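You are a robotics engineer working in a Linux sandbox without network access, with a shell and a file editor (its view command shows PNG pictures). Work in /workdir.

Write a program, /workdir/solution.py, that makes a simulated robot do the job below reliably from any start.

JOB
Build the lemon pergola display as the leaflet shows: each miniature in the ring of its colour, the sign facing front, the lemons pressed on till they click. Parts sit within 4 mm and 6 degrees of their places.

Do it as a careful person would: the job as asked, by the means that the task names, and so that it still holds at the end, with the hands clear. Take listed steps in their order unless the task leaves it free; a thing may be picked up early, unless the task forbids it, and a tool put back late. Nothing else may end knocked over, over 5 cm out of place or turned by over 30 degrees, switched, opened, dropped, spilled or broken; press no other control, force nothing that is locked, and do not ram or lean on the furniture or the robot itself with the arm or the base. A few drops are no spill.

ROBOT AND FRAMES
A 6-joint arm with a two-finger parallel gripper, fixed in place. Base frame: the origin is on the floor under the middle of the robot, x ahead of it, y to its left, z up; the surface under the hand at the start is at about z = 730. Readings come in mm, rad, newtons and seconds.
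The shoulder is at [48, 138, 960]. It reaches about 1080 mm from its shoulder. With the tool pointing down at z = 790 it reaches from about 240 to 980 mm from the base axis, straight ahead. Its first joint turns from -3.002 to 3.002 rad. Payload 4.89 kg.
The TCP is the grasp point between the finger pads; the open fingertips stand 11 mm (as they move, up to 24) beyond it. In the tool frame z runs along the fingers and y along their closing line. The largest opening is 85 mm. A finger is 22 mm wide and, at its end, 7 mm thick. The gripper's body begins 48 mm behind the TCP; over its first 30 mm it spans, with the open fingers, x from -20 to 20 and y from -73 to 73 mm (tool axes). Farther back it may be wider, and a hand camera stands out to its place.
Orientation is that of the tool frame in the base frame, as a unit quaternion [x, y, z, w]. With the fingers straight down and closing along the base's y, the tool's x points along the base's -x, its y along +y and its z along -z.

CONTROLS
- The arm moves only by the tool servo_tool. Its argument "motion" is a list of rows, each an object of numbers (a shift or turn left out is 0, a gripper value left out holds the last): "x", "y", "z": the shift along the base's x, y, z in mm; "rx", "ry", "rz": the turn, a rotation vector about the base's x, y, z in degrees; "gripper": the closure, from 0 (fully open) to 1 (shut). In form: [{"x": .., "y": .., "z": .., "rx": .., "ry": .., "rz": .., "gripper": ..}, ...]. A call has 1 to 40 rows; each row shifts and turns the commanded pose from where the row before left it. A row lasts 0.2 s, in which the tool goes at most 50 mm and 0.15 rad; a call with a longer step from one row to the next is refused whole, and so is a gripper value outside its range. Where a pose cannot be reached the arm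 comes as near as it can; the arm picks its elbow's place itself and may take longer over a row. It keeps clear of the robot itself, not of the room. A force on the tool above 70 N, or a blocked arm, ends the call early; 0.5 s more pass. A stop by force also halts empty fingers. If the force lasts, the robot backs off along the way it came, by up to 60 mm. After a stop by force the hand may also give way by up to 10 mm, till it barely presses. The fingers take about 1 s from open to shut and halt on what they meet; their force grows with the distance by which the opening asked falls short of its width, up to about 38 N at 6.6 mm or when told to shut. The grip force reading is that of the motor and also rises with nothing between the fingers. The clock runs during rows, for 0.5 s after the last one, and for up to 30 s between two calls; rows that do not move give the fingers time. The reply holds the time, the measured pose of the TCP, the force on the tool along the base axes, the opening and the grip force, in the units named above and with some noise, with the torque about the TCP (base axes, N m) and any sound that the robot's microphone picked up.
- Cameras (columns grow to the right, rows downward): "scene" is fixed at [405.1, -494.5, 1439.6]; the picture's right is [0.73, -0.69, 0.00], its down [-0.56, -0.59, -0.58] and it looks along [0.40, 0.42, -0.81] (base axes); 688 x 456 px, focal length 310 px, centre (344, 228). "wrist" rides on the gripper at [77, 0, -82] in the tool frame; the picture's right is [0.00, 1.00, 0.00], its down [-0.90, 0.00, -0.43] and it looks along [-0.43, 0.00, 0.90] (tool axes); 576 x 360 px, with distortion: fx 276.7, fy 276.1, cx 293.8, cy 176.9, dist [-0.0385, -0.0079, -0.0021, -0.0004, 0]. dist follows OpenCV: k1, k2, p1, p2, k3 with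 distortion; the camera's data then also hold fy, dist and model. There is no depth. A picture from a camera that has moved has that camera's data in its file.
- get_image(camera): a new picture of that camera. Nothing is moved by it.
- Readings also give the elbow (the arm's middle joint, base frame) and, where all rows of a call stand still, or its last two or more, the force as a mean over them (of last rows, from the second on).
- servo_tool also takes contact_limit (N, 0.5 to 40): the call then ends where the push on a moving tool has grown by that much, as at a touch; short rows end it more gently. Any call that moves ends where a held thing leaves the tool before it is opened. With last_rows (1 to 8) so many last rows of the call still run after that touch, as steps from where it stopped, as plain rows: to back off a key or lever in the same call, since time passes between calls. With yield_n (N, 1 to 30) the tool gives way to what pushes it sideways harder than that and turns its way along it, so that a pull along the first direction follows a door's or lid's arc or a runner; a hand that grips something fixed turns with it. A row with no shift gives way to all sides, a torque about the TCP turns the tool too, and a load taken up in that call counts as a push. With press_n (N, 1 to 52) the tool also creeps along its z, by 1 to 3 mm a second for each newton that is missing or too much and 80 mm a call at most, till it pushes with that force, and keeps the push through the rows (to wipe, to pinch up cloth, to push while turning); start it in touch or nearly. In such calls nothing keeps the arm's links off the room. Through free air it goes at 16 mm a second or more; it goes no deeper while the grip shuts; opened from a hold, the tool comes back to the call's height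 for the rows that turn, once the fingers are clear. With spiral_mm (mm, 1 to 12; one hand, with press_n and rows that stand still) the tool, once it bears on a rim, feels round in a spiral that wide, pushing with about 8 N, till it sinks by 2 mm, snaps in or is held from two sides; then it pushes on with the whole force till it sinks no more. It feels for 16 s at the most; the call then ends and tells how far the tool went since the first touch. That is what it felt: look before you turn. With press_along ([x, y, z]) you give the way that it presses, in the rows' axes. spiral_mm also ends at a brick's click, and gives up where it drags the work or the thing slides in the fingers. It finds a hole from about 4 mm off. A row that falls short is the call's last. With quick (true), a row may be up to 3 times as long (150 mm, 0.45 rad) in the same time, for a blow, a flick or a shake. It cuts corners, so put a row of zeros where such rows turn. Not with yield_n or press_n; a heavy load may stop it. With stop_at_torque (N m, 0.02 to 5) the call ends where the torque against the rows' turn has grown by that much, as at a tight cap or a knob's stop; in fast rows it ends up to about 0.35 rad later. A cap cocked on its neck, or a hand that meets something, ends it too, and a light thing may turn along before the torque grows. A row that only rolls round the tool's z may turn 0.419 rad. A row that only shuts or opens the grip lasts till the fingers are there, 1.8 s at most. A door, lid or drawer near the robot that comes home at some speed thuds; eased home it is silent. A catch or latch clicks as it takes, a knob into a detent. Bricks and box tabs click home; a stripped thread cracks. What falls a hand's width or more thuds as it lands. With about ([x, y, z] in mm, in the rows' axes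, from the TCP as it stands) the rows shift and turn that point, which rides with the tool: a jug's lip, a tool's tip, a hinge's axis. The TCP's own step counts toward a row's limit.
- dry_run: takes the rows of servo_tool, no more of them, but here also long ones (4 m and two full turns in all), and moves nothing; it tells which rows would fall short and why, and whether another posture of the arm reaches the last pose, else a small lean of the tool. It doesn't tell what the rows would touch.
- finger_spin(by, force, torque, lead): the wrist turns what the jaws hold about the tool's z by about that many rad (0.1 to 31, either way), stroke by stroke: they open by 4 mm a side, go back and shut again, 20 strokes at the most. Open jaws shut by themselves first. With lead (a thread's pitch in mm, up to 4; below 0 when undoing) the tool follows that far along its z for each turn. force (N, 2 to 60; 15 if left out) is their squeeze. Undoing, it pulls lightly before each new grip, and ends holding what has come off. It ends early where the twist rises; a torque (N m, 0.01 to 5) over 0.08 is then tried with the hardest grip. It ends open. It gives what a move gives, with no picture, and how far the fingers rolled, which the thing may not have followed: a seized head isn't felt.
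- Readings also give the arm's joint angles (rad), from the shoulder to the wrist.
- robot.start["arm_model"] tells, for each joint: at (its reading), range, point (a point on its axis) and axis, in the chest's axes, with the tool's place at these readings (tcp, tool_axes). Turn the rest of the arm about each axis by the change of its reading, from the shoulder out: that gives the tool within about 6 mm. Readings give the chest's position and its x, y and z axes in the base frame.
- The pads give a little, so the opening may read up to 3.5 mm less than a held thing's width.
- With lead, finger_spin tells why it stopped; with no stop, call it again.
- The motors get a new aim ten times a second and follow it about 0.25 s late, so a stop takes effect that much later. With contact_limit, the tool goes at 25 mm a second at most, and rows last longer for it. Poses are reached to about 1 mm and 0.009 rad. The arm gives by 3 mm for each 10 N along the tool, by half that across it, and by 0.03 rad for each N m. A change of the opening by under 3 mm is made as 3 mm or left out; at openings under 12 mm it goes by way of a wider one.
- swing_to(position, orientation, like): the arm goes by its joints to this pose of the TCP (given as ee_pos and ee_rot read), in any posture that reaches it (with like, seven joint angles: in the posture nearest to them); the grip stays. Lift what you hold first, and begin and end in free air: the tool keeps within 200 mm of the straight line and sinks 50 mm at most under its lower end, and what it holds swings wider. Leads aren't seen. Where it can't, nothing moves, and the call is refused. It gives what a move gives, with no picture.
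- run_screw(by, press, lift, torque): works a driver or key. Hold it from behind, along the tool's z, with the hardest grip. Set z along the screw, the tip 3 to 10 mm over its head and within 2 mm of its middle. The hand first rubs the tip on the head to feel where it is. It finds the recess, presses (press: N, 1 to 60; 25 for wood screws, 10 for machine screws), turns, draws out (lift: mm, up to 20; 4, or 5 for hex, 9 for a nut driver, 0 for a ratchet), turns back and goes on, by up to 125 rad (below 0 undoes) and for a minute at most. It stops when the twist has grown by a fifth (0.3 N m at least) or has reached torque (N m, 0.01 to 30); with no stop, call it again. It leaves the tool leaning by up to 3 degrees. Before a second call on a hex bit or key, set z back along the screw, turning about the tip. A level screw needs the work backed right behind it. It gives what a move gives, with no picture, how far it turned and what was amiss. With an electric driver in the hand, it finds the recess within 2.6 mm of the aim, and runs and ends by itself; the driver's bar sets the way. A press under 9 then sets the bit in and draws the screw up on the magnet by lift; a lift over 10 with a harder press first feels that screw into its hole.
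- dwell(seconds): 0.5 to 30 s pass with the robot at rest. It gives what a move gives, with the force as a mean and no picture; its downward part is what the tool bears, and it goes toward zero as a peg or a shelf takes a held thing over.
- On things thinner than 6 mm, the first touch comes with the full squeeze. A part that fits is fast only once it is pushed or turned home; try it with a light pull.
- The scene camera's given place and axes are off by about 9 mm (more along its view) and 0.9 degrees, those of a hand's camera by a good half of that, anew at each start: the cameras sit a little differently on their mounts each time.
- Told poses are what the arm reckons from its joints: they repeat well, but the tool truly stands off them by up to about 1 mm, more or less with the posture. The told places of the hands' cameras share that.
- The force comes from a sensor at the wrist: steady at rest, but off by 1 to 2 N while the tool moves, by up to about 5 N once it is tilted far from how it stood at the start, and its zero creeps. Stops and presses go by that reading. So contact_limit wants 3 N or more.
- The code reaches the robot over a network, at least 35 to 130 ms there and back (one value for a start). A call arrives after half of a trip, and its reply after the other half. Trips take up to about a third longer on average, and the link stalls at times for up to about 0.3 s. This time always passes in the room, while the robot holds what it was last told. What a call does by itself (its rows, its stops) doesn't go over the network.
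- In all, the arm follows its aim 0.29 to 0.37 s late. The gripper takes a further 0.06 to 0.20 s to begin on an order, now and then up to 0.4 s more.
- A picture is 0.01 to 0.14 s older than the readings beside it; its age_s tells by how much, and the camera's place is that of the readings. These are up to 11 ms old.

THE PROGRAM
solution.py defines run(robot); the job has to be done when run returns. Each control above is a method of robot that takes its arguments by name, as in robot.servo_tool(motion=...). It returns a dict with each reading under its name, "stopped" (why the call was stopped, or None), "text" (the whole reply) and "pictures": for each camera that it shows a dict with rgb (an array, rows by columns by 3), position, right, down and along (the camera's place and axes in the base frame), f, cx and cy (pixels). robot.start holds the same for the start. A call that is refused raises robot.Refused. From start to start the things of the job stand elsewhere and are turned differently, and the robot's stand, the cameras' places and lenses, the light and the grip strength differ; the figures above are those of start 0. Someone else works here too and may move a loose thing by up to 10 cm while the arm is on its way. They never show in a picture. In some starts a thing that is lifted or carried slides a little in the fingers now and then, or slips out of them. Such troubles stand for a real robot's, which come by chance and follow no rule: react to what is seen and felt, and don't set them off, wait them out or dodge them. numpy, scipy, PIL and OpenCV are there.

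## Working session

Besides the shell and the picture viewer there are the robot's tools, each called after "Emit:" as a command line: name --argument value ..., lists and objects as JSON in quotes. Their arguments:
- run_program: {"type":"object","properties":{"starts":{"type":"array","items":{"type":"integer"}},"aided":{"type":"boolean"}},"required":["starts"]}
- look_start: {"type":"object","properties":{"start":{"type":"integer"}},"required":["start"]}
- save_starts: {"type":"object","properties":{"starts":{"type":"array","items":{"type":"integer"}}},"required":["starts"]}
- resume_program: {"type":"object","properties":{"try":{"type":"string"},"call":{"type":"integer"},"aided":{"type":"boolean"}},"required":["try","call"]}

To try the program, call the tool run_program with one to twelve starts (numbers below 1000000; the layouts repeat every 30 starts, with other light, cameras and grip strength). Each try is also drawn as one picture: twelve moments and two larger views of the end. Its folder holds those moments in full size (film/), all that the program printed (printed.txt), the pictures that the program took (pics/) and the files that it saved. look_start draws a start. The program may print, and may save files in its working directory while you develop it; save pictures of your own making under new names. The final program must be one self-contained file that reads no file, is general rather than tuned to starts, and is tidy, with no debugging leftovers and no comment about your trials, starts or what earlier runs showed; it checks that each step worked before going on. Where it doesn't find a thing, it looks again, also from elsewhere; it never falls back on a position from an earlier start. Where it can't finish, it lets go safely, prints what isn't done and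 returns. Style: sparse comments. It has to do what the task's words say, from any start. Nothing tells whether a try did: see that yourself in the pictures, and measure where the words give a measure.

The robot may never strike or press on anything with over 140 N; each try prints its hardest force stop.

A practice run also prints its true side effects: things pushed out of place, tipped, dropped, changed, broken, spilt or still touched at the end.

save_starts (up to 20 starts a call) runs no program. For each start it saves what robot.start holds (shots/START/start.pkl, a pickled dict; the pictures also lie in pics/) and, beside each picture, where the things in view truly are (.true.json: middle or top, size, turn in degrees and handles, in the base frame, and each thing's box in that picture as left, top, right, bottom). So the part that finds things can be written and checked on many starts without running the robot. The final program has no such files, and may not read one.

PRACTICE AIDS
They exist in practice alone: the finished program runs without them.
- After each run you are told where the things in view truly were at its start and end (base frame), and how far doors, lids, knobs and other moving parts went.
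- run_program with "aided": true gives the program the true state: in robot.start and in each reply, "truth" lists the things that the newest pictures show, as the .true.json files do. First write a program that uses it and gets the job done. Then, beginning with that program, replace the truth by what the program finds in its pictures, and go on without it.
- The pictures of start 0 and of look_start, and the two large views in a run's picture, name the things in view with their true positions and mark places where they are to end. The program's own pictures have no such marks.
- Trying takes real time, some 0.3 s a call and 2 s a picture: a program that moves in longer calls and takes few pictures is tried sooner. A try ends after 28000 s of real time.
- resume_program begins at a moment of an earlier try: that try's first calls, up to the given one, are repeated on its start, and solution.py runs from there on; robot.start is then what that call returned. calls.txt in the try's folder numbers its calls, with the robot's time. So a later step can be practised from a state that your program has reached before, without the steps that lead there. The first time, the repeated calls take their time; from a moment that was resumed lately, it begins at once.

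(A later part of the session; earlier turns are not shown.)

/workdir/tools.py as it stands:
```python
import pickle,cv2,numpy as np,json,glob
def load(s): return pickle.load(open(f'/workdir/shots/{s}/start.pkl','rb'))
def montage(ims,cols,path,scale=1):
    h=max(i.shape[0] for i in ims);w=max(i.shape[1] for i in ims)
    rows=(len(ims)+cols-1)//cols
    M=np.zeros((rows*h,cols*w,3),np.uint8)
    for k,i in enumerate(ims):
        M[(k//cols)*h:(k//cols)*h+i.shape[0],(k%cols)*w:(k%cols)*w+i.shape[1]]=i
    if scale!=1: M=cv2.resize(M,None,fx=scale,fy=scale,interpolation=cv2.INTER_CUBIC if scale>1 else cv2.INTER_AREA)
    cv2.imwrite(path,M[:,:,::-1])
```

View /workdir/tmp/a.png

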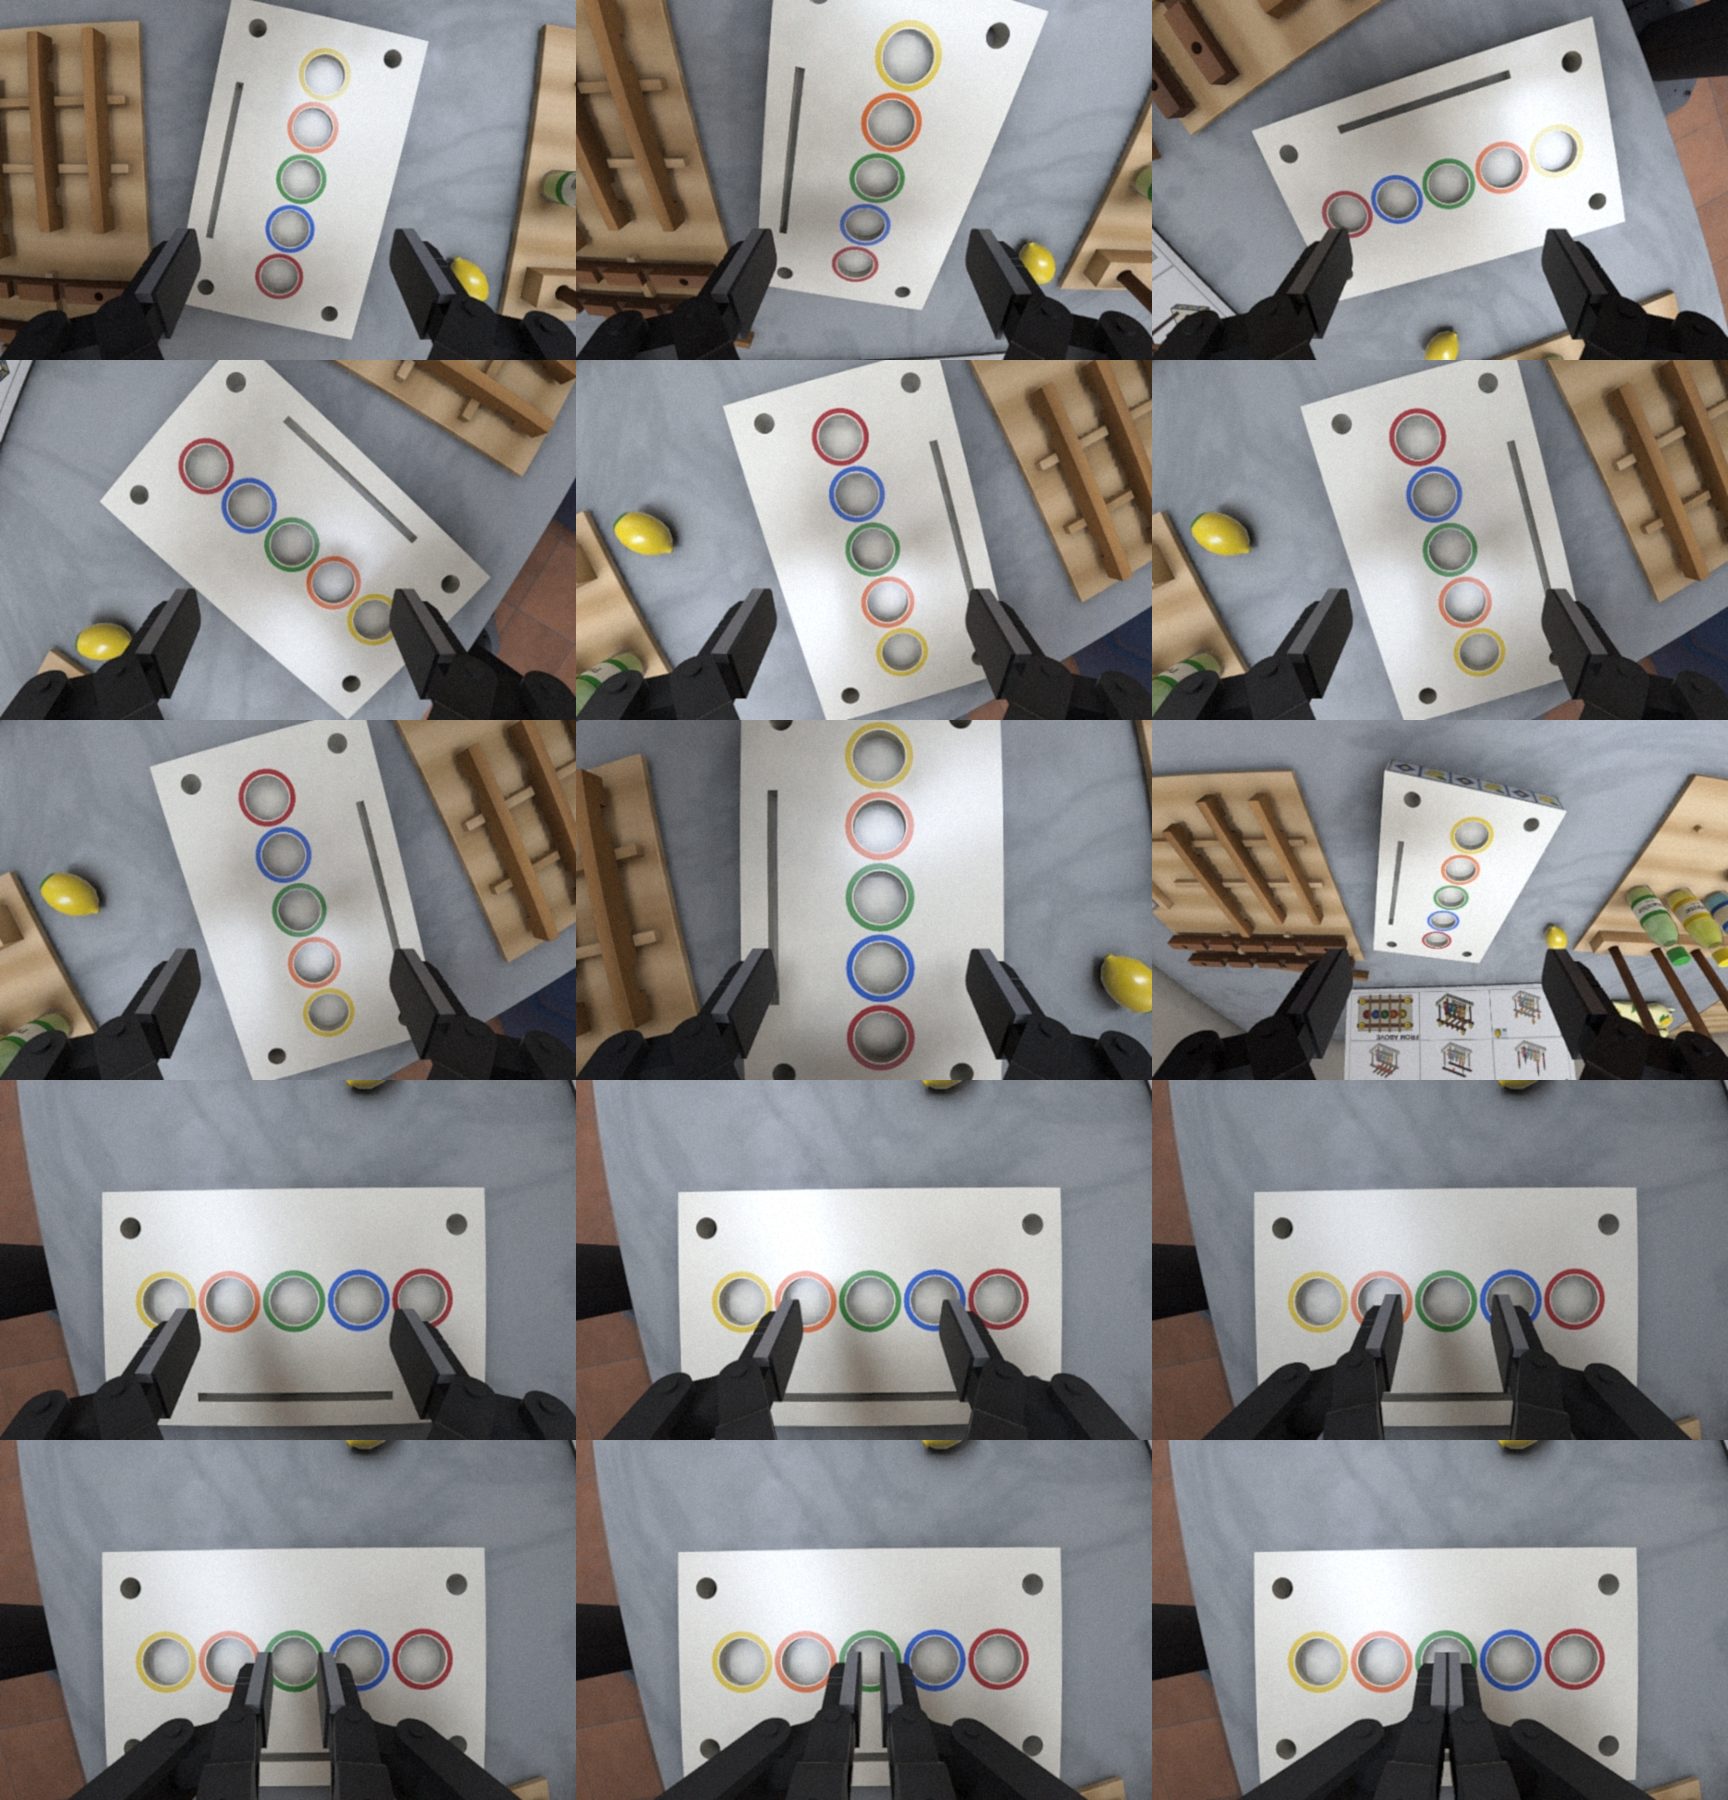

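View /workdir/tmp/b.png

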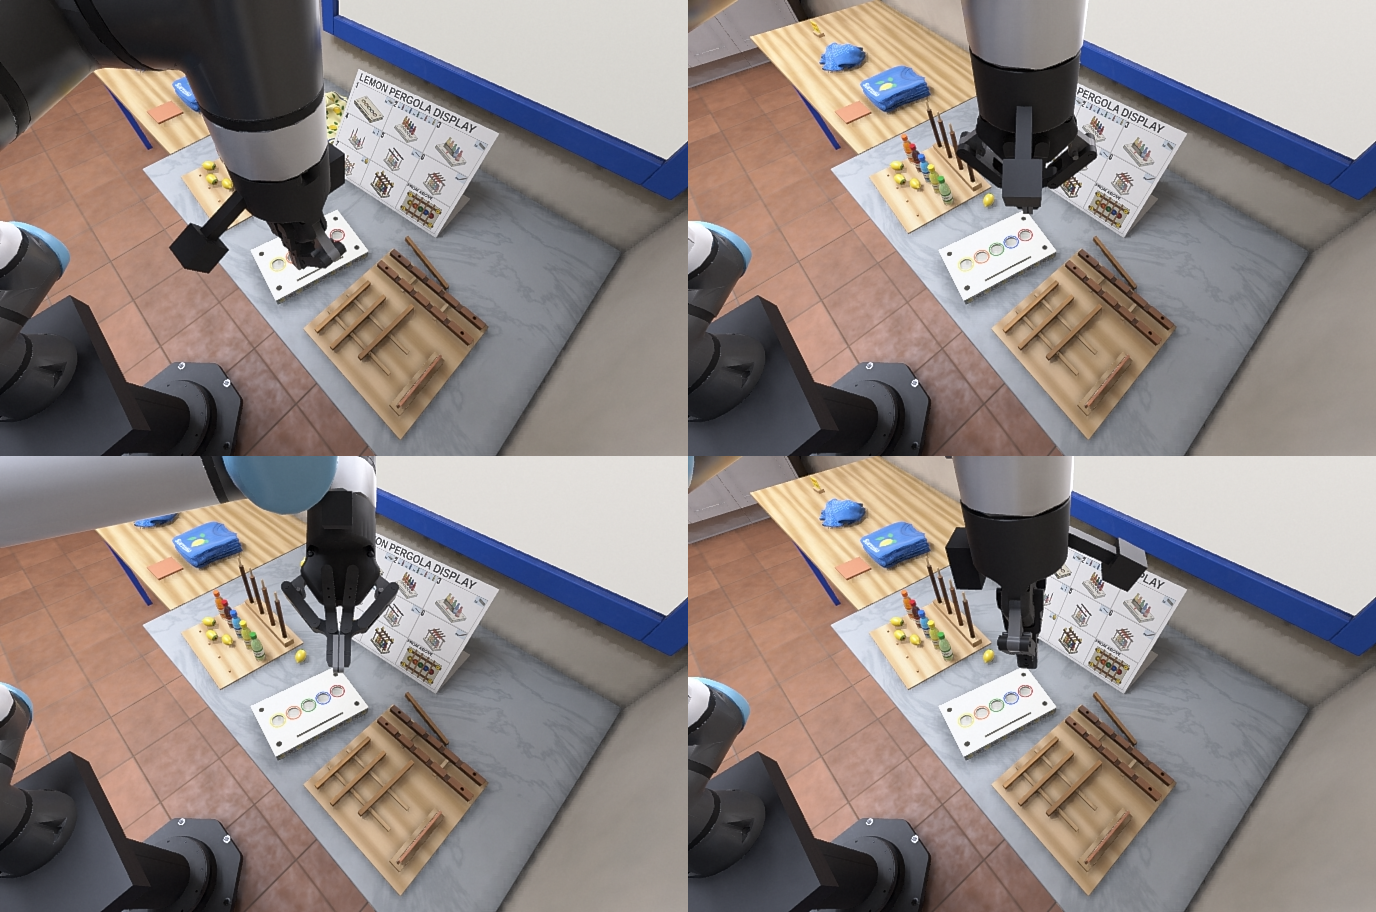

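```bash
cd /workdir; mkdir -p src; cat > dev0.py <<'E'
import numpy as np, cv2, pickle
from scipy.spatial.transform import Rotation as Rot
from scipy.optimize import least_squares
from tools import montage
def pose(p=(0,0,0),R=None):
    T=np.eye(4);T[:3,3]=p
    if R is not None: T[:3,:3]=R
    return T
def twist(v): return pose(v[:3],Rot.from_rotvec(v[3:6]).as_matrix())
def rz(a): return Rot.from_euler('z',a,degrees=True).as_matrix()
def ap(T,P): return np.asarray(P,float)@T[:3,:3].T+T[:3,3]
class V:
    D=np.eye(4); K=np.zeros(6)
    def __init__(s,pic):
        s.rgb=pic['rgb']; s.pic=pic
        s.T0=pose(pic['position'],Rot.from_matrix(np.array([pic['right'],pic['down'],pic['along']]).T).as_matrix())
        s.f=cv2.GaussianBlur(s.rgb.astype(np.float32),(0,0),0.7)
    @property
    def T(s): return s.T0@V.D
    def proj(s,P):
        T=s.T;c=(np.asarray(P,float)-T[:3,3])@T[:3,:3]; x=c[...,0]/c[...,2];y=c[...,1]/c[...,2]
        k1,k2,p1,p2,_=s.pic.get('dist',np.zeros(5)); r=x*x+y*y; K=V.K
        g=1+(k1+K[4])*r+k2*r*r
        return np.stack([(s.pic['f']+K[0])*(x*g+2*p1*x*y+p2*(r+2*x*x))+s.pic['cx']+K[2],(s.pic.get('fy',s.pic['f'])+K[1])*(y*g+p1*(r+2*y*y)+2*p2*x*y)+s.pic['cy']+K[3]],-1)
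    def rect(s,T,w,h,res):
        x,y=np.meshgrid(np.arange(-w,w,res),np.arange(h,-h,-res))
        uv=s.proj(ap(T,np.stack([x,y,0*x],-1))).astype(np.float32)
        return cv2.remap(s.rgb,uv[...,0],uv[...,1],cv2.INTER_CUBIC)
def grid(im,w,h,res,step=10):
    im=im.copy(); o=im.copy()
    for x in np.arange(-(w//step)*step,w,step): cv2.line(o,(int(round((x+w)/res)),0),(int(round((x+w)/res)),im.shape[0]),(255,0,255) if x%50==0 else (0,255,255),1)
    for y in np.arange(-(h//step)*step,h,step): cv2.line(o,(0,int(round((h-y)/res))),(im.shape[1],int(round((h-y)/res))),(255,0,255) if y%50==0 else (0,255,255),1)
    return cv2.addWeighted(im,.65,o,.35,0)
def views(run): return [V(list(s['pictures'].values())[0]) for s in pickle.load(open(f'runs/{run}/shots.pkl','rb'))]
def circle(c,r,n,z=0):
    a=np.arange(n)*2*np.pi/n
    return np.c_[c[0]+r*np.cos(a),c[1]+r*np.sin(a),z+0*a],np.c_[-np.sin(a),np.cos(a),0*a]
def line(a,b,n):
    a=np.array(a,float);b=np.array(b,float);t=(np.arange(n)+.5)/n
    return a+t[:,None]*(b-a),np.tile((b-a)/np.linalg.norm(b-a),(n,1))
def search(v,P,Tn,rng):
    uv=v.proj(P);t=v.proj(P+Tn*.2)-uv;t/=np.linalg.norm(t,axis=1)[:,None];n=np.c_[-t[:,1],t[:,0]]
    o=np.arange(-rng-1,rng+1.01,.25)
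    pr=0
    for s in(-1,0,1):
        q=(uv[:,None]+o[None,:,None]*n[:,None]+s*t[:,None]).astype(np.float32)
        pr=pr+cv2.remap(v.f,q[...,0],q[...,1],cv2.INTER_CUBIC)/3
    g=np.linalg.norm(pr[:,4:]-pr[:,:-4],axis=2);o=o[2:-2]
    pk=(g[:,1:-1]>=g[:,:-2])&(g[:,1:-1]>g[:,2:])
    sc=pk*g[:,1:-1]*np.exp(-(o[1:-1]/rng)**2);k=sc.argmax(1)+1;i=np.arange(len(P))
    a,b,c=g[i,k-1],g[i,k],g[i,k+1]
    d=o[k]+.25*.5*(a-c)/np.minimum(a-2*b+c,-1e-6)
    ok=(sc.max(1)>8)&(uv[:,0]>6)&(uv[:,0]<570)&(uv[:,1]>6)&(uv[:,1]<354)&(pr.max(2).min(1)>0)
    return uv+d[:,None]*n,n,ok,pr
E
python3 -c "
from dev0 import *
vs=views('004_start0')
T=pose([635,-128,758],rz(-13))
montage([grid(vs[i].rect(T,140,90,.3),140,90,.3) for i in (0,9)],2,'tmp/a.png')
"
```

```text
(no output)
```

View /workdir/tmp/a.png

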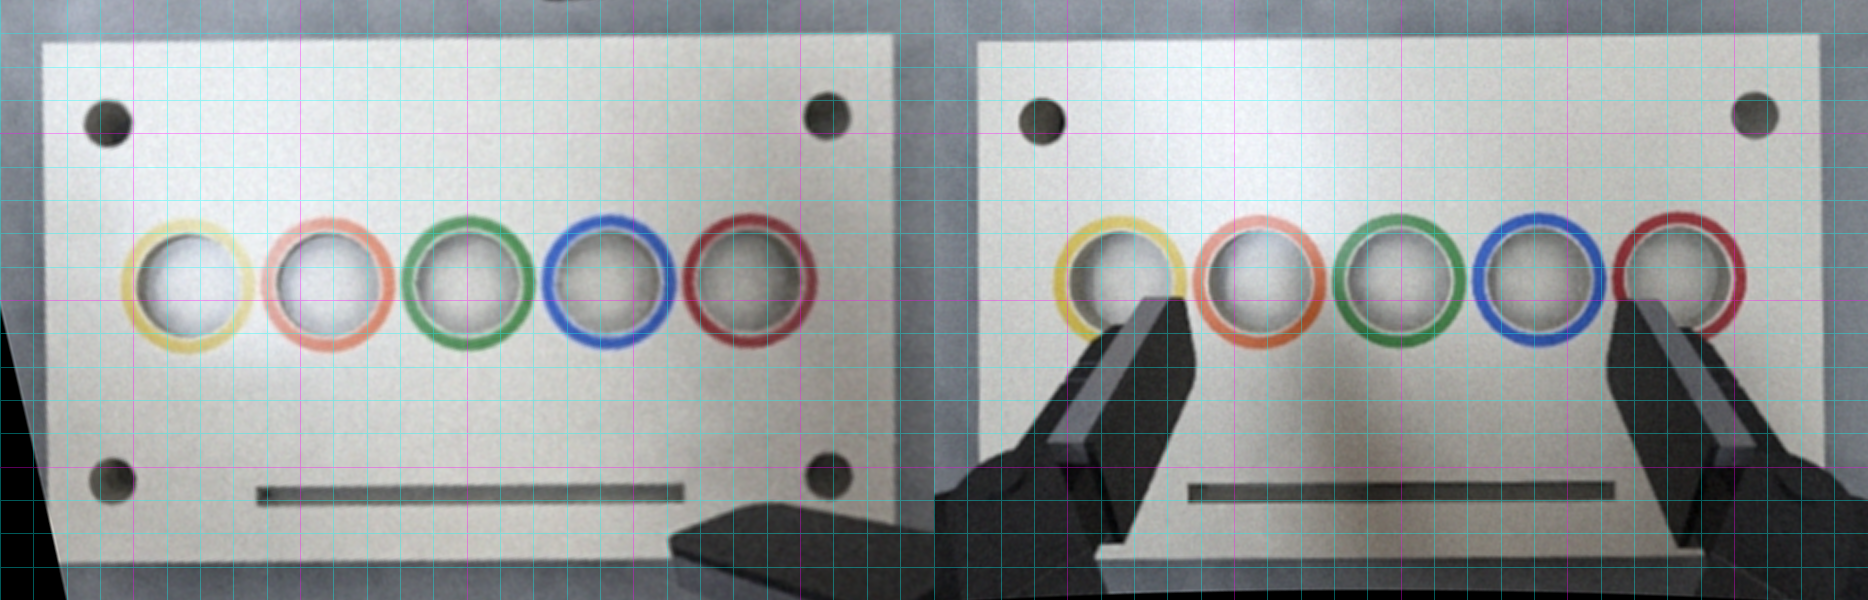

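```bash
cd /workdir; cat > cal0.py <<'E'
from dev0 import *
vs=views('004_start0'); vs=[vs[i] for i in (0,1,2,3,4,7,8,9)]+[views('003_start0')[i] for i in (6,7,8,13)]
def model(d):
    L,W,pitch,ry,ro,hx,hy,hr,sl,sy,sw=d
    E=[circle((pitch*k,ry),ro,24) for k in range(-2,3)]+[circle((a*hx,b*hy),hr,16) for a in(-1,1) for b in(-1,1)]
    E+=[line((-L,s*W,0),(L,s*W,0),24) for s in(-1,1)]+[line((s*L,-W,0),(s*L,W,0),16) for s in(-1,1)]
    E+=[line((-sl,sy+s*sw,0),(sl,sy+s*sw,0),16) for s in(-1,1)]+[line((s*sl,sy-1.5,0),(s*sl,sy+1.5,0),2) for s in(-1,1)]
    return np.vstack([e[0] for e in E]),np.vstack([e[1] for e in E])
for freeK in (0,1):
  x=np.r_[np.zeros(6),635,-128,758,-12.6,0,0,[130,80,43,5,20.5,110,55,7.3,65.5,-60,3.2],np.zeros(6)]
  def setx(x):
    V.D=twist(x[:6]);V.K=x[23:]*freeK*[1,1,1,1,.01,1];return pose(x[6:9],rz(x[9])@Rot.from_rotvec([x[10],x[11],0]).as_matrix()),model(x[12:23])
  x[2]=-4
  for rng in (6,4,3,2,1.5,1.5):
    T,(P,Tn)=setx(x); obs=[search(v,ap(T,P),Tn@T[:3,:3].T,rng) for v in vs]
    def res(x):
        T,(P,Tn)=setx(x)
        return np.concatenate([((v.proj(ap(T,P))-o[0])*o[1]).sum(1)[o[2]] for v,o in zip(vs,obs)]+[x[23:]*.01])
    r=least_squares(res,x,loss='cauchy',f_scale=rng/5,x_scale='jac');x=r.x
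  np.set_printoptions(suppress=True,precision=3,linewidth=200)
  print('D',x[:3],np.degrees(x[3:6]),'pl',x[6:10],np.degrees(x[10:12]),'\ndims',x[12:23],'K',x[23:],np.median(abs(r.fun)),len(r.fun))
  T,(P,Tn)=setx(x)
  for v,o in zip(vs,obs):
    def r1(y): return ((v.proj(ap(T,P)+y)-o[0])*o[1]).sum(1)[o[2]]
    q=least_squares(r1,np.zeros(3),loss='cauchy',f_scale=.3); print('  ',q.x,np.median(abs(r1(np.zeros(3)))).round(2),np.median(abs(q.fun)).round(2))
  np.save(f'tmp/cal{freeK}.npy',x)
E
python3 cal0.py
```

```text
D [ 1.078  0.556 -4.908] [ 0.303 -0.242 -0.004] pl [ 634.823 -127.575  757.571  -12.525] [0.09  0.022] 
dims [130.22   80.121  43.118   5.002  20.604 110.145  55.072   7.123  65.785 -60.034   3.015] K [0. 0. 0. 0. 0. 0.] 0.1362621342098003 3100
   [ 0.041 -0.204  0.051] 0.18 0.07
   [-0.016  0.047 -0.147] 0.12 0.09
   [-0.116  0.132  0.015] 0.16 0.08
   [-0.05  -0.011  0.061] 0.08 0.08
   [ 0.031  0.003 -0.247] 0.12 0.07
   [ 0.038 -0.01   0.121] 0.12 0.13
   [-0.105  0.135 -0.127] 0.14 0.12
   [0.059 0.055 0.088] 0.1 0.08
   [-0.    -0.211 -0.382] 0.15 0.09
   [0.229 0.113 0.033] 0.21 0.07
   [-0.054 -0.167  0.074] 0.16 0.08
   [ 0.111 -0.268 -0.275] 0.15 0.15
D [ 0.951  0.375 -5.075] [ 0.396 -0.308  0.015] pl [ 634.809 -127.566  757.775  -12.535] [0.09  0.012] 
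dims [130.211  80.123  43.123   5.01   20.605 110.149  55.068   7.128  65.781 -60.028   3.017] K [-0.033 -0.076 -0.521 -0.763  0.041  0.   ] 0.1286180639200404 3101
   [ 0.061 -0.181  0.066] 0.17 0.07
   [-0.074  0.046 -0.125] 0.12 0.09
   [-0.11   0.114  0.035] 0.15 0.08
   [-0.031 -0.02   0.062] 0.07 0.07
   [ 0.05  -0.018 -0.252] 0.12 0.07
   [ 0.019 -0.035  0.094] 0.12 0.11
   [-0.227  0.212  0.046] 0.15 0.12
   [0.021 0.041 0.009] 0.09 0.08
   [-0.057 -0.109 -0.159] 0.1 0.08
   [0.184 0.132 0.109] 0.21 0.09
   [-0.001 -0.152  0.041] 0.14 0.07
   [ 0.063 -0.062 -0.03 ] 0.16 0.16
```

```bash
cd /workdir; cat > m1.py <<'E'
from dev0 import *
x=np.load('tmp/cal1.npy');V.D=twist(x[:6]);V.K=x[23:]*[1,1,1,1,.01,1]
vs=views('003_start0')
def vert(p,yaw): return pose(p,rz(yaw)@np.array([[1,0,0],[0,0,-1],[0,1,0.]]))
def g(i,T,w,h,res,step=10):
    im=vs[i].rect(T,w,h,res); im=(255*(im/255.)**.7).astype(np.uint8); return grid(im,w,h,res,step)
if __name__=='__main__':
    a=g(10,pose([740,-411,762],rz(-90)),140,20,.15)
    b=g(10,vert([732,-411,754],-90),140,15,.15)
    c=g(11,vert([598,-301,754],0),140,15,.15)
    d=g(9,vert([598,-301,754],0),140,15,.15)
    e=g(12,pose([627,-404,762],rz(-1)),140,15,.15)
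    montage([np.vstack([a,b,c,d,e])],1,'tmp/a.png')
    a=g(15,vert([654,224,788],-90),30,60,.15);b=g(14,vert([654,224,788],-90),30,60,.15);c=g(13,vert([654,224,788],-90),30,60,.15)
    d=g(16,vert([752,250,880],-90),30,60,.15);e=g(13,vert([752,250,880],-90),30,60,.15);f=g(16,vert([752,250,780],-90),30,60,.15)
    montage([a,b,c,d,e,f],6,'tmp/b.png',.8)
E
python3 m1.py
```

```text
(no output)
```

View /workdir/tmp/a.png

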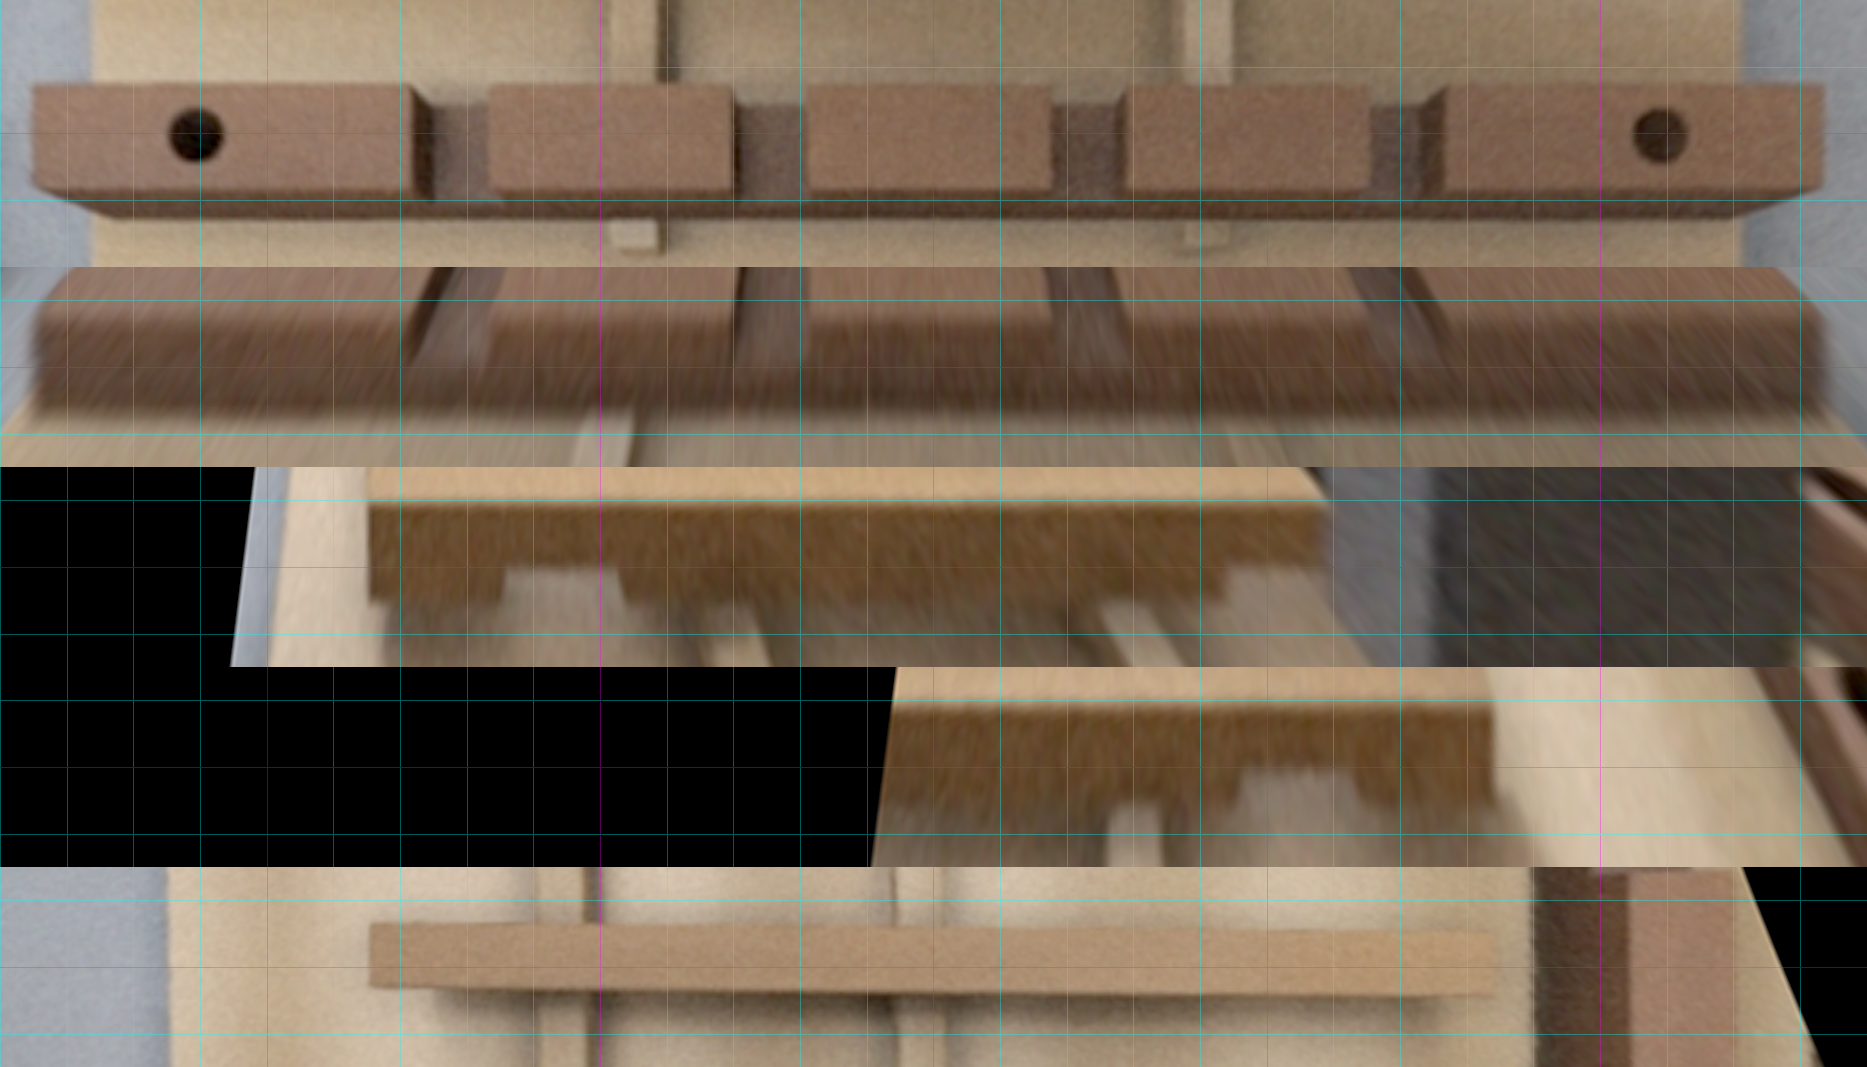

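View /workdir/tmp/b.png

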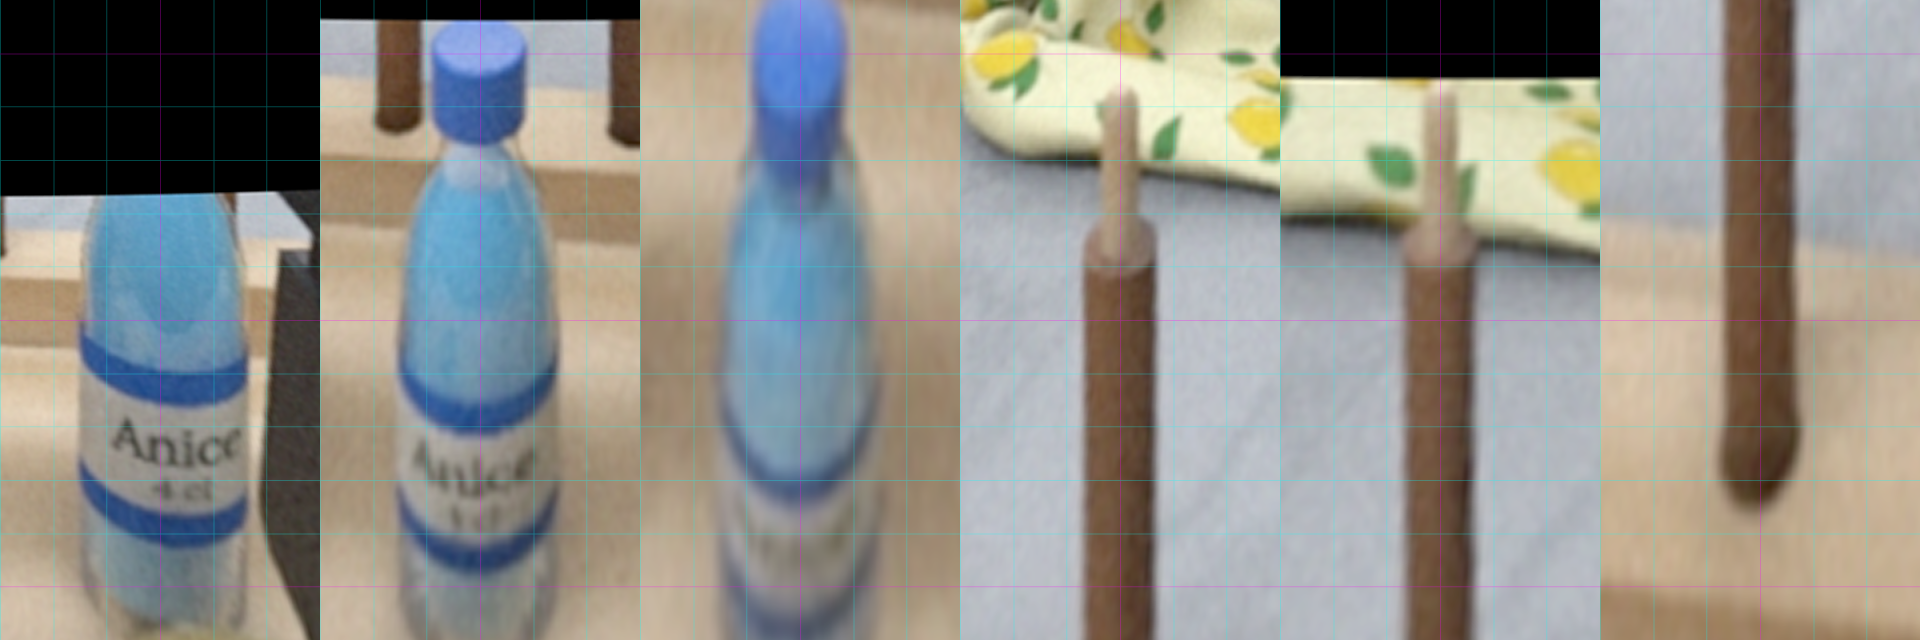

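```bash
cd /workdir; cat > exlib.py <<'E'
import numpy as np, pickle, time
from scipy.spatial.transform import Rotation as Rot
np.set_printoptions(suppress=True,precision=2,linewidth=200)
def pose(p=(0,0,0),R=None):
    T=np.eye(4);T[:3,3]=p
    if R is not None: T[:3,:3]=R
    return T
def rot(ax,a): return Rot.from_euler(ax,a,degrees=True).as_matrix()
def down(p,yaw=0,pitch=0,roll=0):
    return pose(p,rot('z',yaw)@rot('y',-pitch)@rot('x',roll)@np.diag([-1.,1,-1]))
def ap(T,P): return np.asarray(P,float)@T[:3,:3].T+T[:3,3]
def up(T,d): return pose((0,0,d))@T
class Ex:
    def __init__(s,robot):
        s.robot=robot;s.take(robot.start);s.aim=s.T.copy();s.shots=[]
    def take(s,r):
        s.r=r;s.T=pose(r['ee_pos'],Rot.from_quat(r['ee_rot']).as_matrix())
    def go(s,G,step=45,say=None,grip=None,hold=0,**k):
        d=G[:3,3]-s.aim[:3,3];rv=Rot.from_matrix(G[:3,:3]@s.aim[:3,:3].T).as_rotvec()
        n=int(max(1,np.ceil(np.linalg.norm(d)/step),np.ceil(np.linalg.norm(rv)/0.14)))
        row=dict(zip(('x','y','z','rx','ry','rz'),map(float,np.r_[d/n,np.degrees(rv)/n])))
        if grip is not None: row['gripper']=grip
        s.take(s.robot.servo_tool(motion=[row]*n+[{'x':0}]*hold,**k));s.aim=G.copy()
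        if say or s.r['stopped']: s.say(say,G)
        if s.r['stopped'] or 'press_n' in k: s.aim=s.T.copy()
    def say(s,w,G=None):
        G=s.aim if G is None else G
        r=s.r;std=('stopped','text','t','ee_pos','ee_rot','force','wrist_torque','gripper_width','grip_force','joint angles','elbow',"joints allow a turn about the tool's z of",'chest position','chest axes','pictures','truth')
        print(w,r['t'],'at',s.T[:3,3],'err',s.T[:3,3]-G[:3,3],(Rot.from_matrix(s.T[:3,:3]@G[:3,:3].T).as_rotvec()*1000).round(),'F',r['force'],r['wrist_torque'],'w',r['gripper_width'],r['grip_force'],r['stopped'],{k:v for k,v in r.items() if k not in std})
    def grip(s,w,say=None):
        s.take(s.robot.servo_tool(motion=[{'gripper':float(np.clip(1-w/85,0,1))}]))
        if say: s.say(say)
    def snap(s,c='wrist'):
        r=s.robot.get_image(camera=c);r['state']=s.r;s.shots.append(r)
    def look(s,c,yaw,pitch):
        T=down((0,0,0),yaw,pitch);T[:3,3]=np.array(c)-T[:3,:3]@[77,0,-82];s.go(T);s.snap()
    def save(s): pickle.dump(s.shots,open('shots.pkl','wb'))
PL=pose((634.8,-127.57,757.8),rot('z',-12.53))
E
cat > ex.py <<'E'
def run(robot):
    e=Ex(robot)
    e.go(down((500,224,950),0,40))
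    e.look((470,224,800),0,60); e.look((490,260,775),0,50); e.look((500,260,850),0,60)
    e.go(down((600,250,1000),0,50)); e.look((590,250,905),0,60)
    e.go(down((600,250,1050),0,0)); e.look((600,250,900),0,-25)
    e.go(down((600,250,1050),0,0)); e.look((650,230,1100),0,-25); e.look((680,-400,1050),0,-25)
    e.go(down((620,-430,900),-90,30)); e.look((610,-390,800),-90,35); e.look((610,-520,900),-90,-25)
    e.go(down((620,-430,1000),0,0))
    for k,(p,ring) in enumerate([((654,224),43),((650,167),-86)]):
        e.go(down((p[0],p[1],900),0),grip=.5); e.snap()
        e.go(down((p[0],p[1],842),0),step=20,say='pre'); e.grip(0,'grip'); e.snap()
        e.go(up(e.aim,110),say='lift'); e.snap()
        w=ap(PL,(ring,5,0))+[0,k*1.5,0]
        e.go(down((w[0],w[1],950),-12.5)); e.go(down((w[0],w[1],868),-12.5),say='over',hold=2); e.snap()
        e.go(up(e.aim,-30),step=2,contact_limit=5,say='down'); e.snap()
        e.go(e.aim,hold=2,press_n=10,spiral_mm=3,say='spiral'); print(e.r['text']); e.snap()
        e.grip(35,'open'); e.go(up(e.aim,100),say='up'); e.snap()
    e.save()
E
cat exlib.py ex.py > solution.py
```

```text
(no output)
```

Emit:
run_program --starts '[0]' --aided true

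```text
start 0: the program ran to its end; ended at 106 s after 58 calls; force stops 0; side effects: none; picture: runs/005_start0/film.png
truly, at the start (base frame, mm): tiled pergola plinth middle [635.0, -128.0, 744.0], turned -13.0 degrees; chestnut post middle [758.0, 317.0, 831.0], turned -95.0 degrees; chestnut post middle [752.0, 250.0, 831.0], turned -95.0 degrees; chestnut post middle [746.0, 182.0, 831.0], turned -95.0 degrees; chestnut post middle [740.0, 114.0, 831.0], turned -95.0 degrees; notched beam middle [788.0, -411.0, 754.0], turned -90.0 degrees; notched beam middle [740.0, -411.0, 754.0], turned -90.0 degrees; pergola rafter middle [598.0, -296.0, 754.0], turned -90.0 degrees; pergola rafter middle [598.0, -346.0, 754.0], turned -90.0 degrees; pergola rafter middle [627.0, -404.0, 754.0], turned -91.0 degrees; pergola rafter middle [838.0, -352.0, 738.0], turned 166.0 degrees; lemon display miniature middle [650.0, 167.0, 789.0], turned -82.0 degrees; melon display miniature middle [664.0, 337.0, 789.0], turned -115.0 degrees; pistachio display miniature middle [645.0, 110.0, 789.0], turned -71.0 degrees; aniseed display miniature middle [654.0, 224.0, 789.0], turned -93.0 degrees; berry display miniature middle [659.0, 281.0, 789.0], turned -104.0 degrees
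truly, at the end (base frame, mm): tiled pergola plinth middle [635.0, -128.0, 744.0], turned -13.0 degrees; chestnut post middle [752.0, 250.0, 831.0], turned -95.0 degrees; chestnut post middle [746.0, 182.0, 831.0], turned -95.0 degrees; chestnut post middle [740.0, 114.0, 831.0], turned -95.0 degrees; notched beam middle [788.0, -449.0, 754.0], turned -90.0 degrees; notched beam middle [740.0, -450.0, 754.0], turned -90.0 degrees; pergola rafter middle [597.0, -335.0, 754.0], turned -90.0 degrees; pergola rafter middle [597.0, -385.0, 754.0], turned -90.0 degrees; pergola rafter middle [627.0, -443.0, 754.0], turned -91.0 degrees; pergola rafter middle [838.0, -352.0, 738.0], turned 166.0 degrees; lemon display miniature middle [552.0, -102.0, 801.0], turned -86.0 degrees; pistachio display miniature middle [645.0, 110.0, 789.0], turned -71.0 degrees; aniseed display miniature middle [679.0, -132.0, 801.0], turned -97.0 degrees; pergola sign middle [598.0, -559.0, 759.0], turned -180.0 degrees; lemon finial middle [615.0, 225.0, 753.0], turned 3.0 degrees; lemon finial middle [591.0, 281.0, 753.0], turned -4.0 degrees
}
grip 76.9 at [649.4 167.6 838.8] err [-0.6  0.6 -3.2] [-4.  2. 14.] F [-0.4, 0.0, 0.7] [0.0, -0.07, 0.0] w 17.7 38.2 None {'mean force': [-0.2, -0.07, 0.46], 'hardest press of base, trunk or arm so far': '45 N', 'stops so far': 1}
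lift 78.4 at [649.  167.7 948.6] err [-1.   0.7 -3.4] [-4.  4. 14.] F [0.0, 0.0, -1.2] [-0.01, -0.01, -0.01] w 17.7 38.4 None {'hardest press of base, trunk or arm so far': '45 N', 'stops so far': 1}
over 82.4 at [ 551.9 -101.6  864.8] err [-0.03  0.93 -3.2 ] [ 0.  0. 22.] F [-0.1, 0.0, -0.8] [-0.01, -0.02, 0.0] w 17.7 37.6 None {'mean force': [0.43, -0.1, -1.3], 'hardest press of base, trunk or arm so far': '45 N', 'stops so far': 1}
down 84.7 at [ 551.9 -102.6  855. ] err [-0.03 -0.07 17.  ] [-4. -4. 22.] F [1.5, -2.3, -0.4] [-0.15, -0.15, -0.03] w 17.7 37.9 stopped in row 8: the force on the tool changed by as much as was asked; the commanded pose now lies on the row's line, as far along as the tool got {'hardest press of base, trunk or arm so far': '45 N', 'stops so far': 1, 'stopped in row 8': "the force on the tool changed by as much as was asked; the commanded pose now lies on the row's line, as far along as the tool got"}
spiral 102.3 at [ 552.5 -100.7  851.6] err [ 0.6  1.9 -3.4] [-15.  12.  -6.] F [-2.2, -7.2, 9.8] [-0.51, 0.26, 0.12] w 17.2 37.9 None {'mean force': [0.0, -2.54, 6.85], 'the tool went since the first touch': [0.5, 1.9, -3.6], 'hardest press of base, trunk or arm so far': '45 N', 'stops so far': 1}
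t: 102.3
ee_pos: [552.5, -100.7, 851.6]
ee_rot: [0.101, 0.995, -0.01, -0.003]
force: [-2.2, -7.2, 9.8]
mean force: [0.0, -2.54, 6.85]
wrist_torque: [-0.51, 0.26, 0.12]
gripper_width: 17.2
grip_force: 37.9
joint angles: [-0.461, 0.258, 0.0, 2.098, 2.36, 1.593, -0.258]
elbow: [161.0, -42.1, 1371.0]
joints allow a turn about the tool's z of: [3.316, -2.793]
the tool went since the first touch: [0.5, 1.9, -3.6]
chest position: [-0.2, -0.1, 960.1]
chest axes: [[1.0, 0.0, 0.0002], [0.0, 1.0, 0.0001], [-0.0002, -0.0001, 1.0]]
hardest press of base, trunk or arm so far: 45 N
stops so far: 1
open 104.2 at [ 552.3 -100.4  851.6] err [-0.2  0.3  0. ] [-4. -2. -4.] F [-0.1, 0.3, 0.2] [-0.04, -0.04, 0.01] w 35.2 0.1 None {'mean force': [0.04, -0.11, 0.02], 'hardest press of base, trunk or arm so far': '45 N', 'stops so far': 1}
up 105.5 at [552.7 -98.3 947.8] err [ 0.2  2.4 -3.8] [13. -9.  6.] F [0.1, 0.3, -0.5] [-0.05, 0.02, -0.02] w 35.2 0.0 None {'hardest press of base, trunk or arm so far': '45 N', 'stops so far': 1}
```

```bash
cd /workdir; cut -c1-420 runs/005_start0/printed.txt | head -18; python3 -c "
from tools import *
S=pickle.load(open('runs/005_start0/shots.pkl','rb'))
I=[list(s['pictures'].values())[0]['rgb'][::-1,::-1] for s in S]
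montage(I[:9],3,'tmp/a.png',1)
montage(I[9:],4,'tmp/b.png',.8)
for s in S[:9]: print(s['state']['ee_pos'],s['state']['joint angles'],s['state']['stopped'])
"
```

```text
None 29.7 at [ 610.8 -538.9  792. ] err [ 0.8  16.23 -1.14] [-26.   5.   4.] F [1.0, -0.3, 0.4] [0.05, 0.09, 0.04] w 85.2 0.1 stopped in row 8: the arm was blocked (forearm on something outside); the commanded pose is now the measured one {'the forearm leant on something, up to 71 N': '', 'hardest press of base, trunk or arm so far': '45 N', 'stops so far': 1, 'stopped in row 8': 'the arm was blocked (forearm on some
pre 39.9 at [654.6 224.8 841.5] err [ 0.6  0.8 -0.5] [-4.  0.  0.] F [0.5, 0.3, -0.2] [-0.03, 0.06, -0.01] w 42.3 0.1 None {'hardest press of base, trunk or arm so far': '45 N', 'stops so far': 1}
grip 41.6 at [654.6 224.8 841.5] err [ 0.6  0.8 -0.5] [-2.  0.  0.] F [0.2, 0.0, 0.0] [0.06, 0.02, -0.02] w 17.7 37.9 None {'mean force': [0.37, 0.1, -0.06], 'hardest press of base, trunk or arm so far': '45 N', 'stops so far': 1}
lift 43.1 at [654.2 224.6 951.2] err [ 0.2  0.6 -0.8] [-4.  2.  0.] F [0.3, 0.0, -1.7] [0.0, 0.05, -0.01] w 17.7 37.9 None {'hardest press of base, trunk or arm so far': '45 N', 'stops so far': 1}
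over 47.3 at [ 678.6 -132.1  867.3] err [ 0.74 -0.08 -0.7 ] [4. 2. 6.] F [0.2, -0.1, -0.6] [0.01, 0.02, 0.0] w 17.7 37.0 None {'mean force': [0.66, -0.06, -1.18], 'hardest press of base, trunk or arm so far': '45 N', 'stops so far': 1}
down 50.1 at [ 678.4 -132.1  853.2] err [ 0.54 -0.08 15.2 ] [4. 2. 6.] F [-0.1, -0.4, 0.5] [0.06, -0.01, 0.02] w 17.7 37.7 stopped in row 10: the force on the tool changed by as much as was asked; the commanded pose now lies on the row's line, as far along as the tool got {'hardest press of base, trunk or arm so far': '45 N', 'stops so far': 1, 'stopped in row 10': "the force on the tool changed by as much as was ask
spiral 67.6 at [ 681.4 -131.6  852.1] err [ 3.   0.5 -1.1] [ -2.  -2. -24.] F [-2.8, 0.5, 6.4] [-0.03, 0.08, 0.04] w 17.7 37.9 None {'mean force': [-0.14, -0.47, 6.88], 'the tool went since the first touch': [2.8, 0.2, -1.1], 'hardest press of base, trunk or arm so far': '45 N', 'stops so far': 1}
t: 67.6
ee_pos: [681.4, -131.6, 852.1]
ee_rot: [0.118, 0.993, 0.001, 0.0]
force: [-2.8, 0.5, 6.4]
mean force: [-0.14, -0.47, 6.88]
wrist_torque: [-0.03, 0.08, 0.04]
gripper_width: 17.7
grip_force: 37.9
joint angles: [-0.422, 0.511, 0.0, 1.705, 2.217, 1.569, -0.187]
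elbow: [253.1, -78.9, 1330.0]
joints allow a turn about the tool's z of: [3.142, -2.793]
[580.0, 224.1, 826.1] [0.269, 0.803, 0.0, 2.334, 4.163, 1.805, 0.143] None
[601.8, 260.5, 781.4] [0.323, 0.817, 0.0, 2.211, 3.875, 1.815, 0.209] None
[609.9, 260.0, 875.7] [0.332, 0.668, 0.0, 2.241, 3.93, 1.852, 0.171] None
[699.4, 250.2, 930.0] [0.255, 0.6, 0.0, 2.042, 3.67, 1.791, 0.133] None
[638.6, 250.6, 799.2] [0.166, 0.749, 0.0, 1.389, 1.717, 1.496, 0.15] None
[685.2, 229.6, 992.7] [0.129, 0.689, 0.0, 0.969, 1.222, 1.517, 0.119] None
[714.8, -400.6, 943.2] [-0.644, 1.016, 0.0, 0.52, 1.176, 1.826, -0.595] None
[610.2, -500.1, 777.8] [-0.785, 0.841, 0.0, 1.646, 2.946, 1.988, 0.686] None
[610.8, -538.9, 792.0] [-1.016, 1.038, 0.0, 0.86, 1.543, 1.363, 0.515] stopped in row 8: the arm was blocked (forearm on something outside); the commanded pose is now the measured one
```

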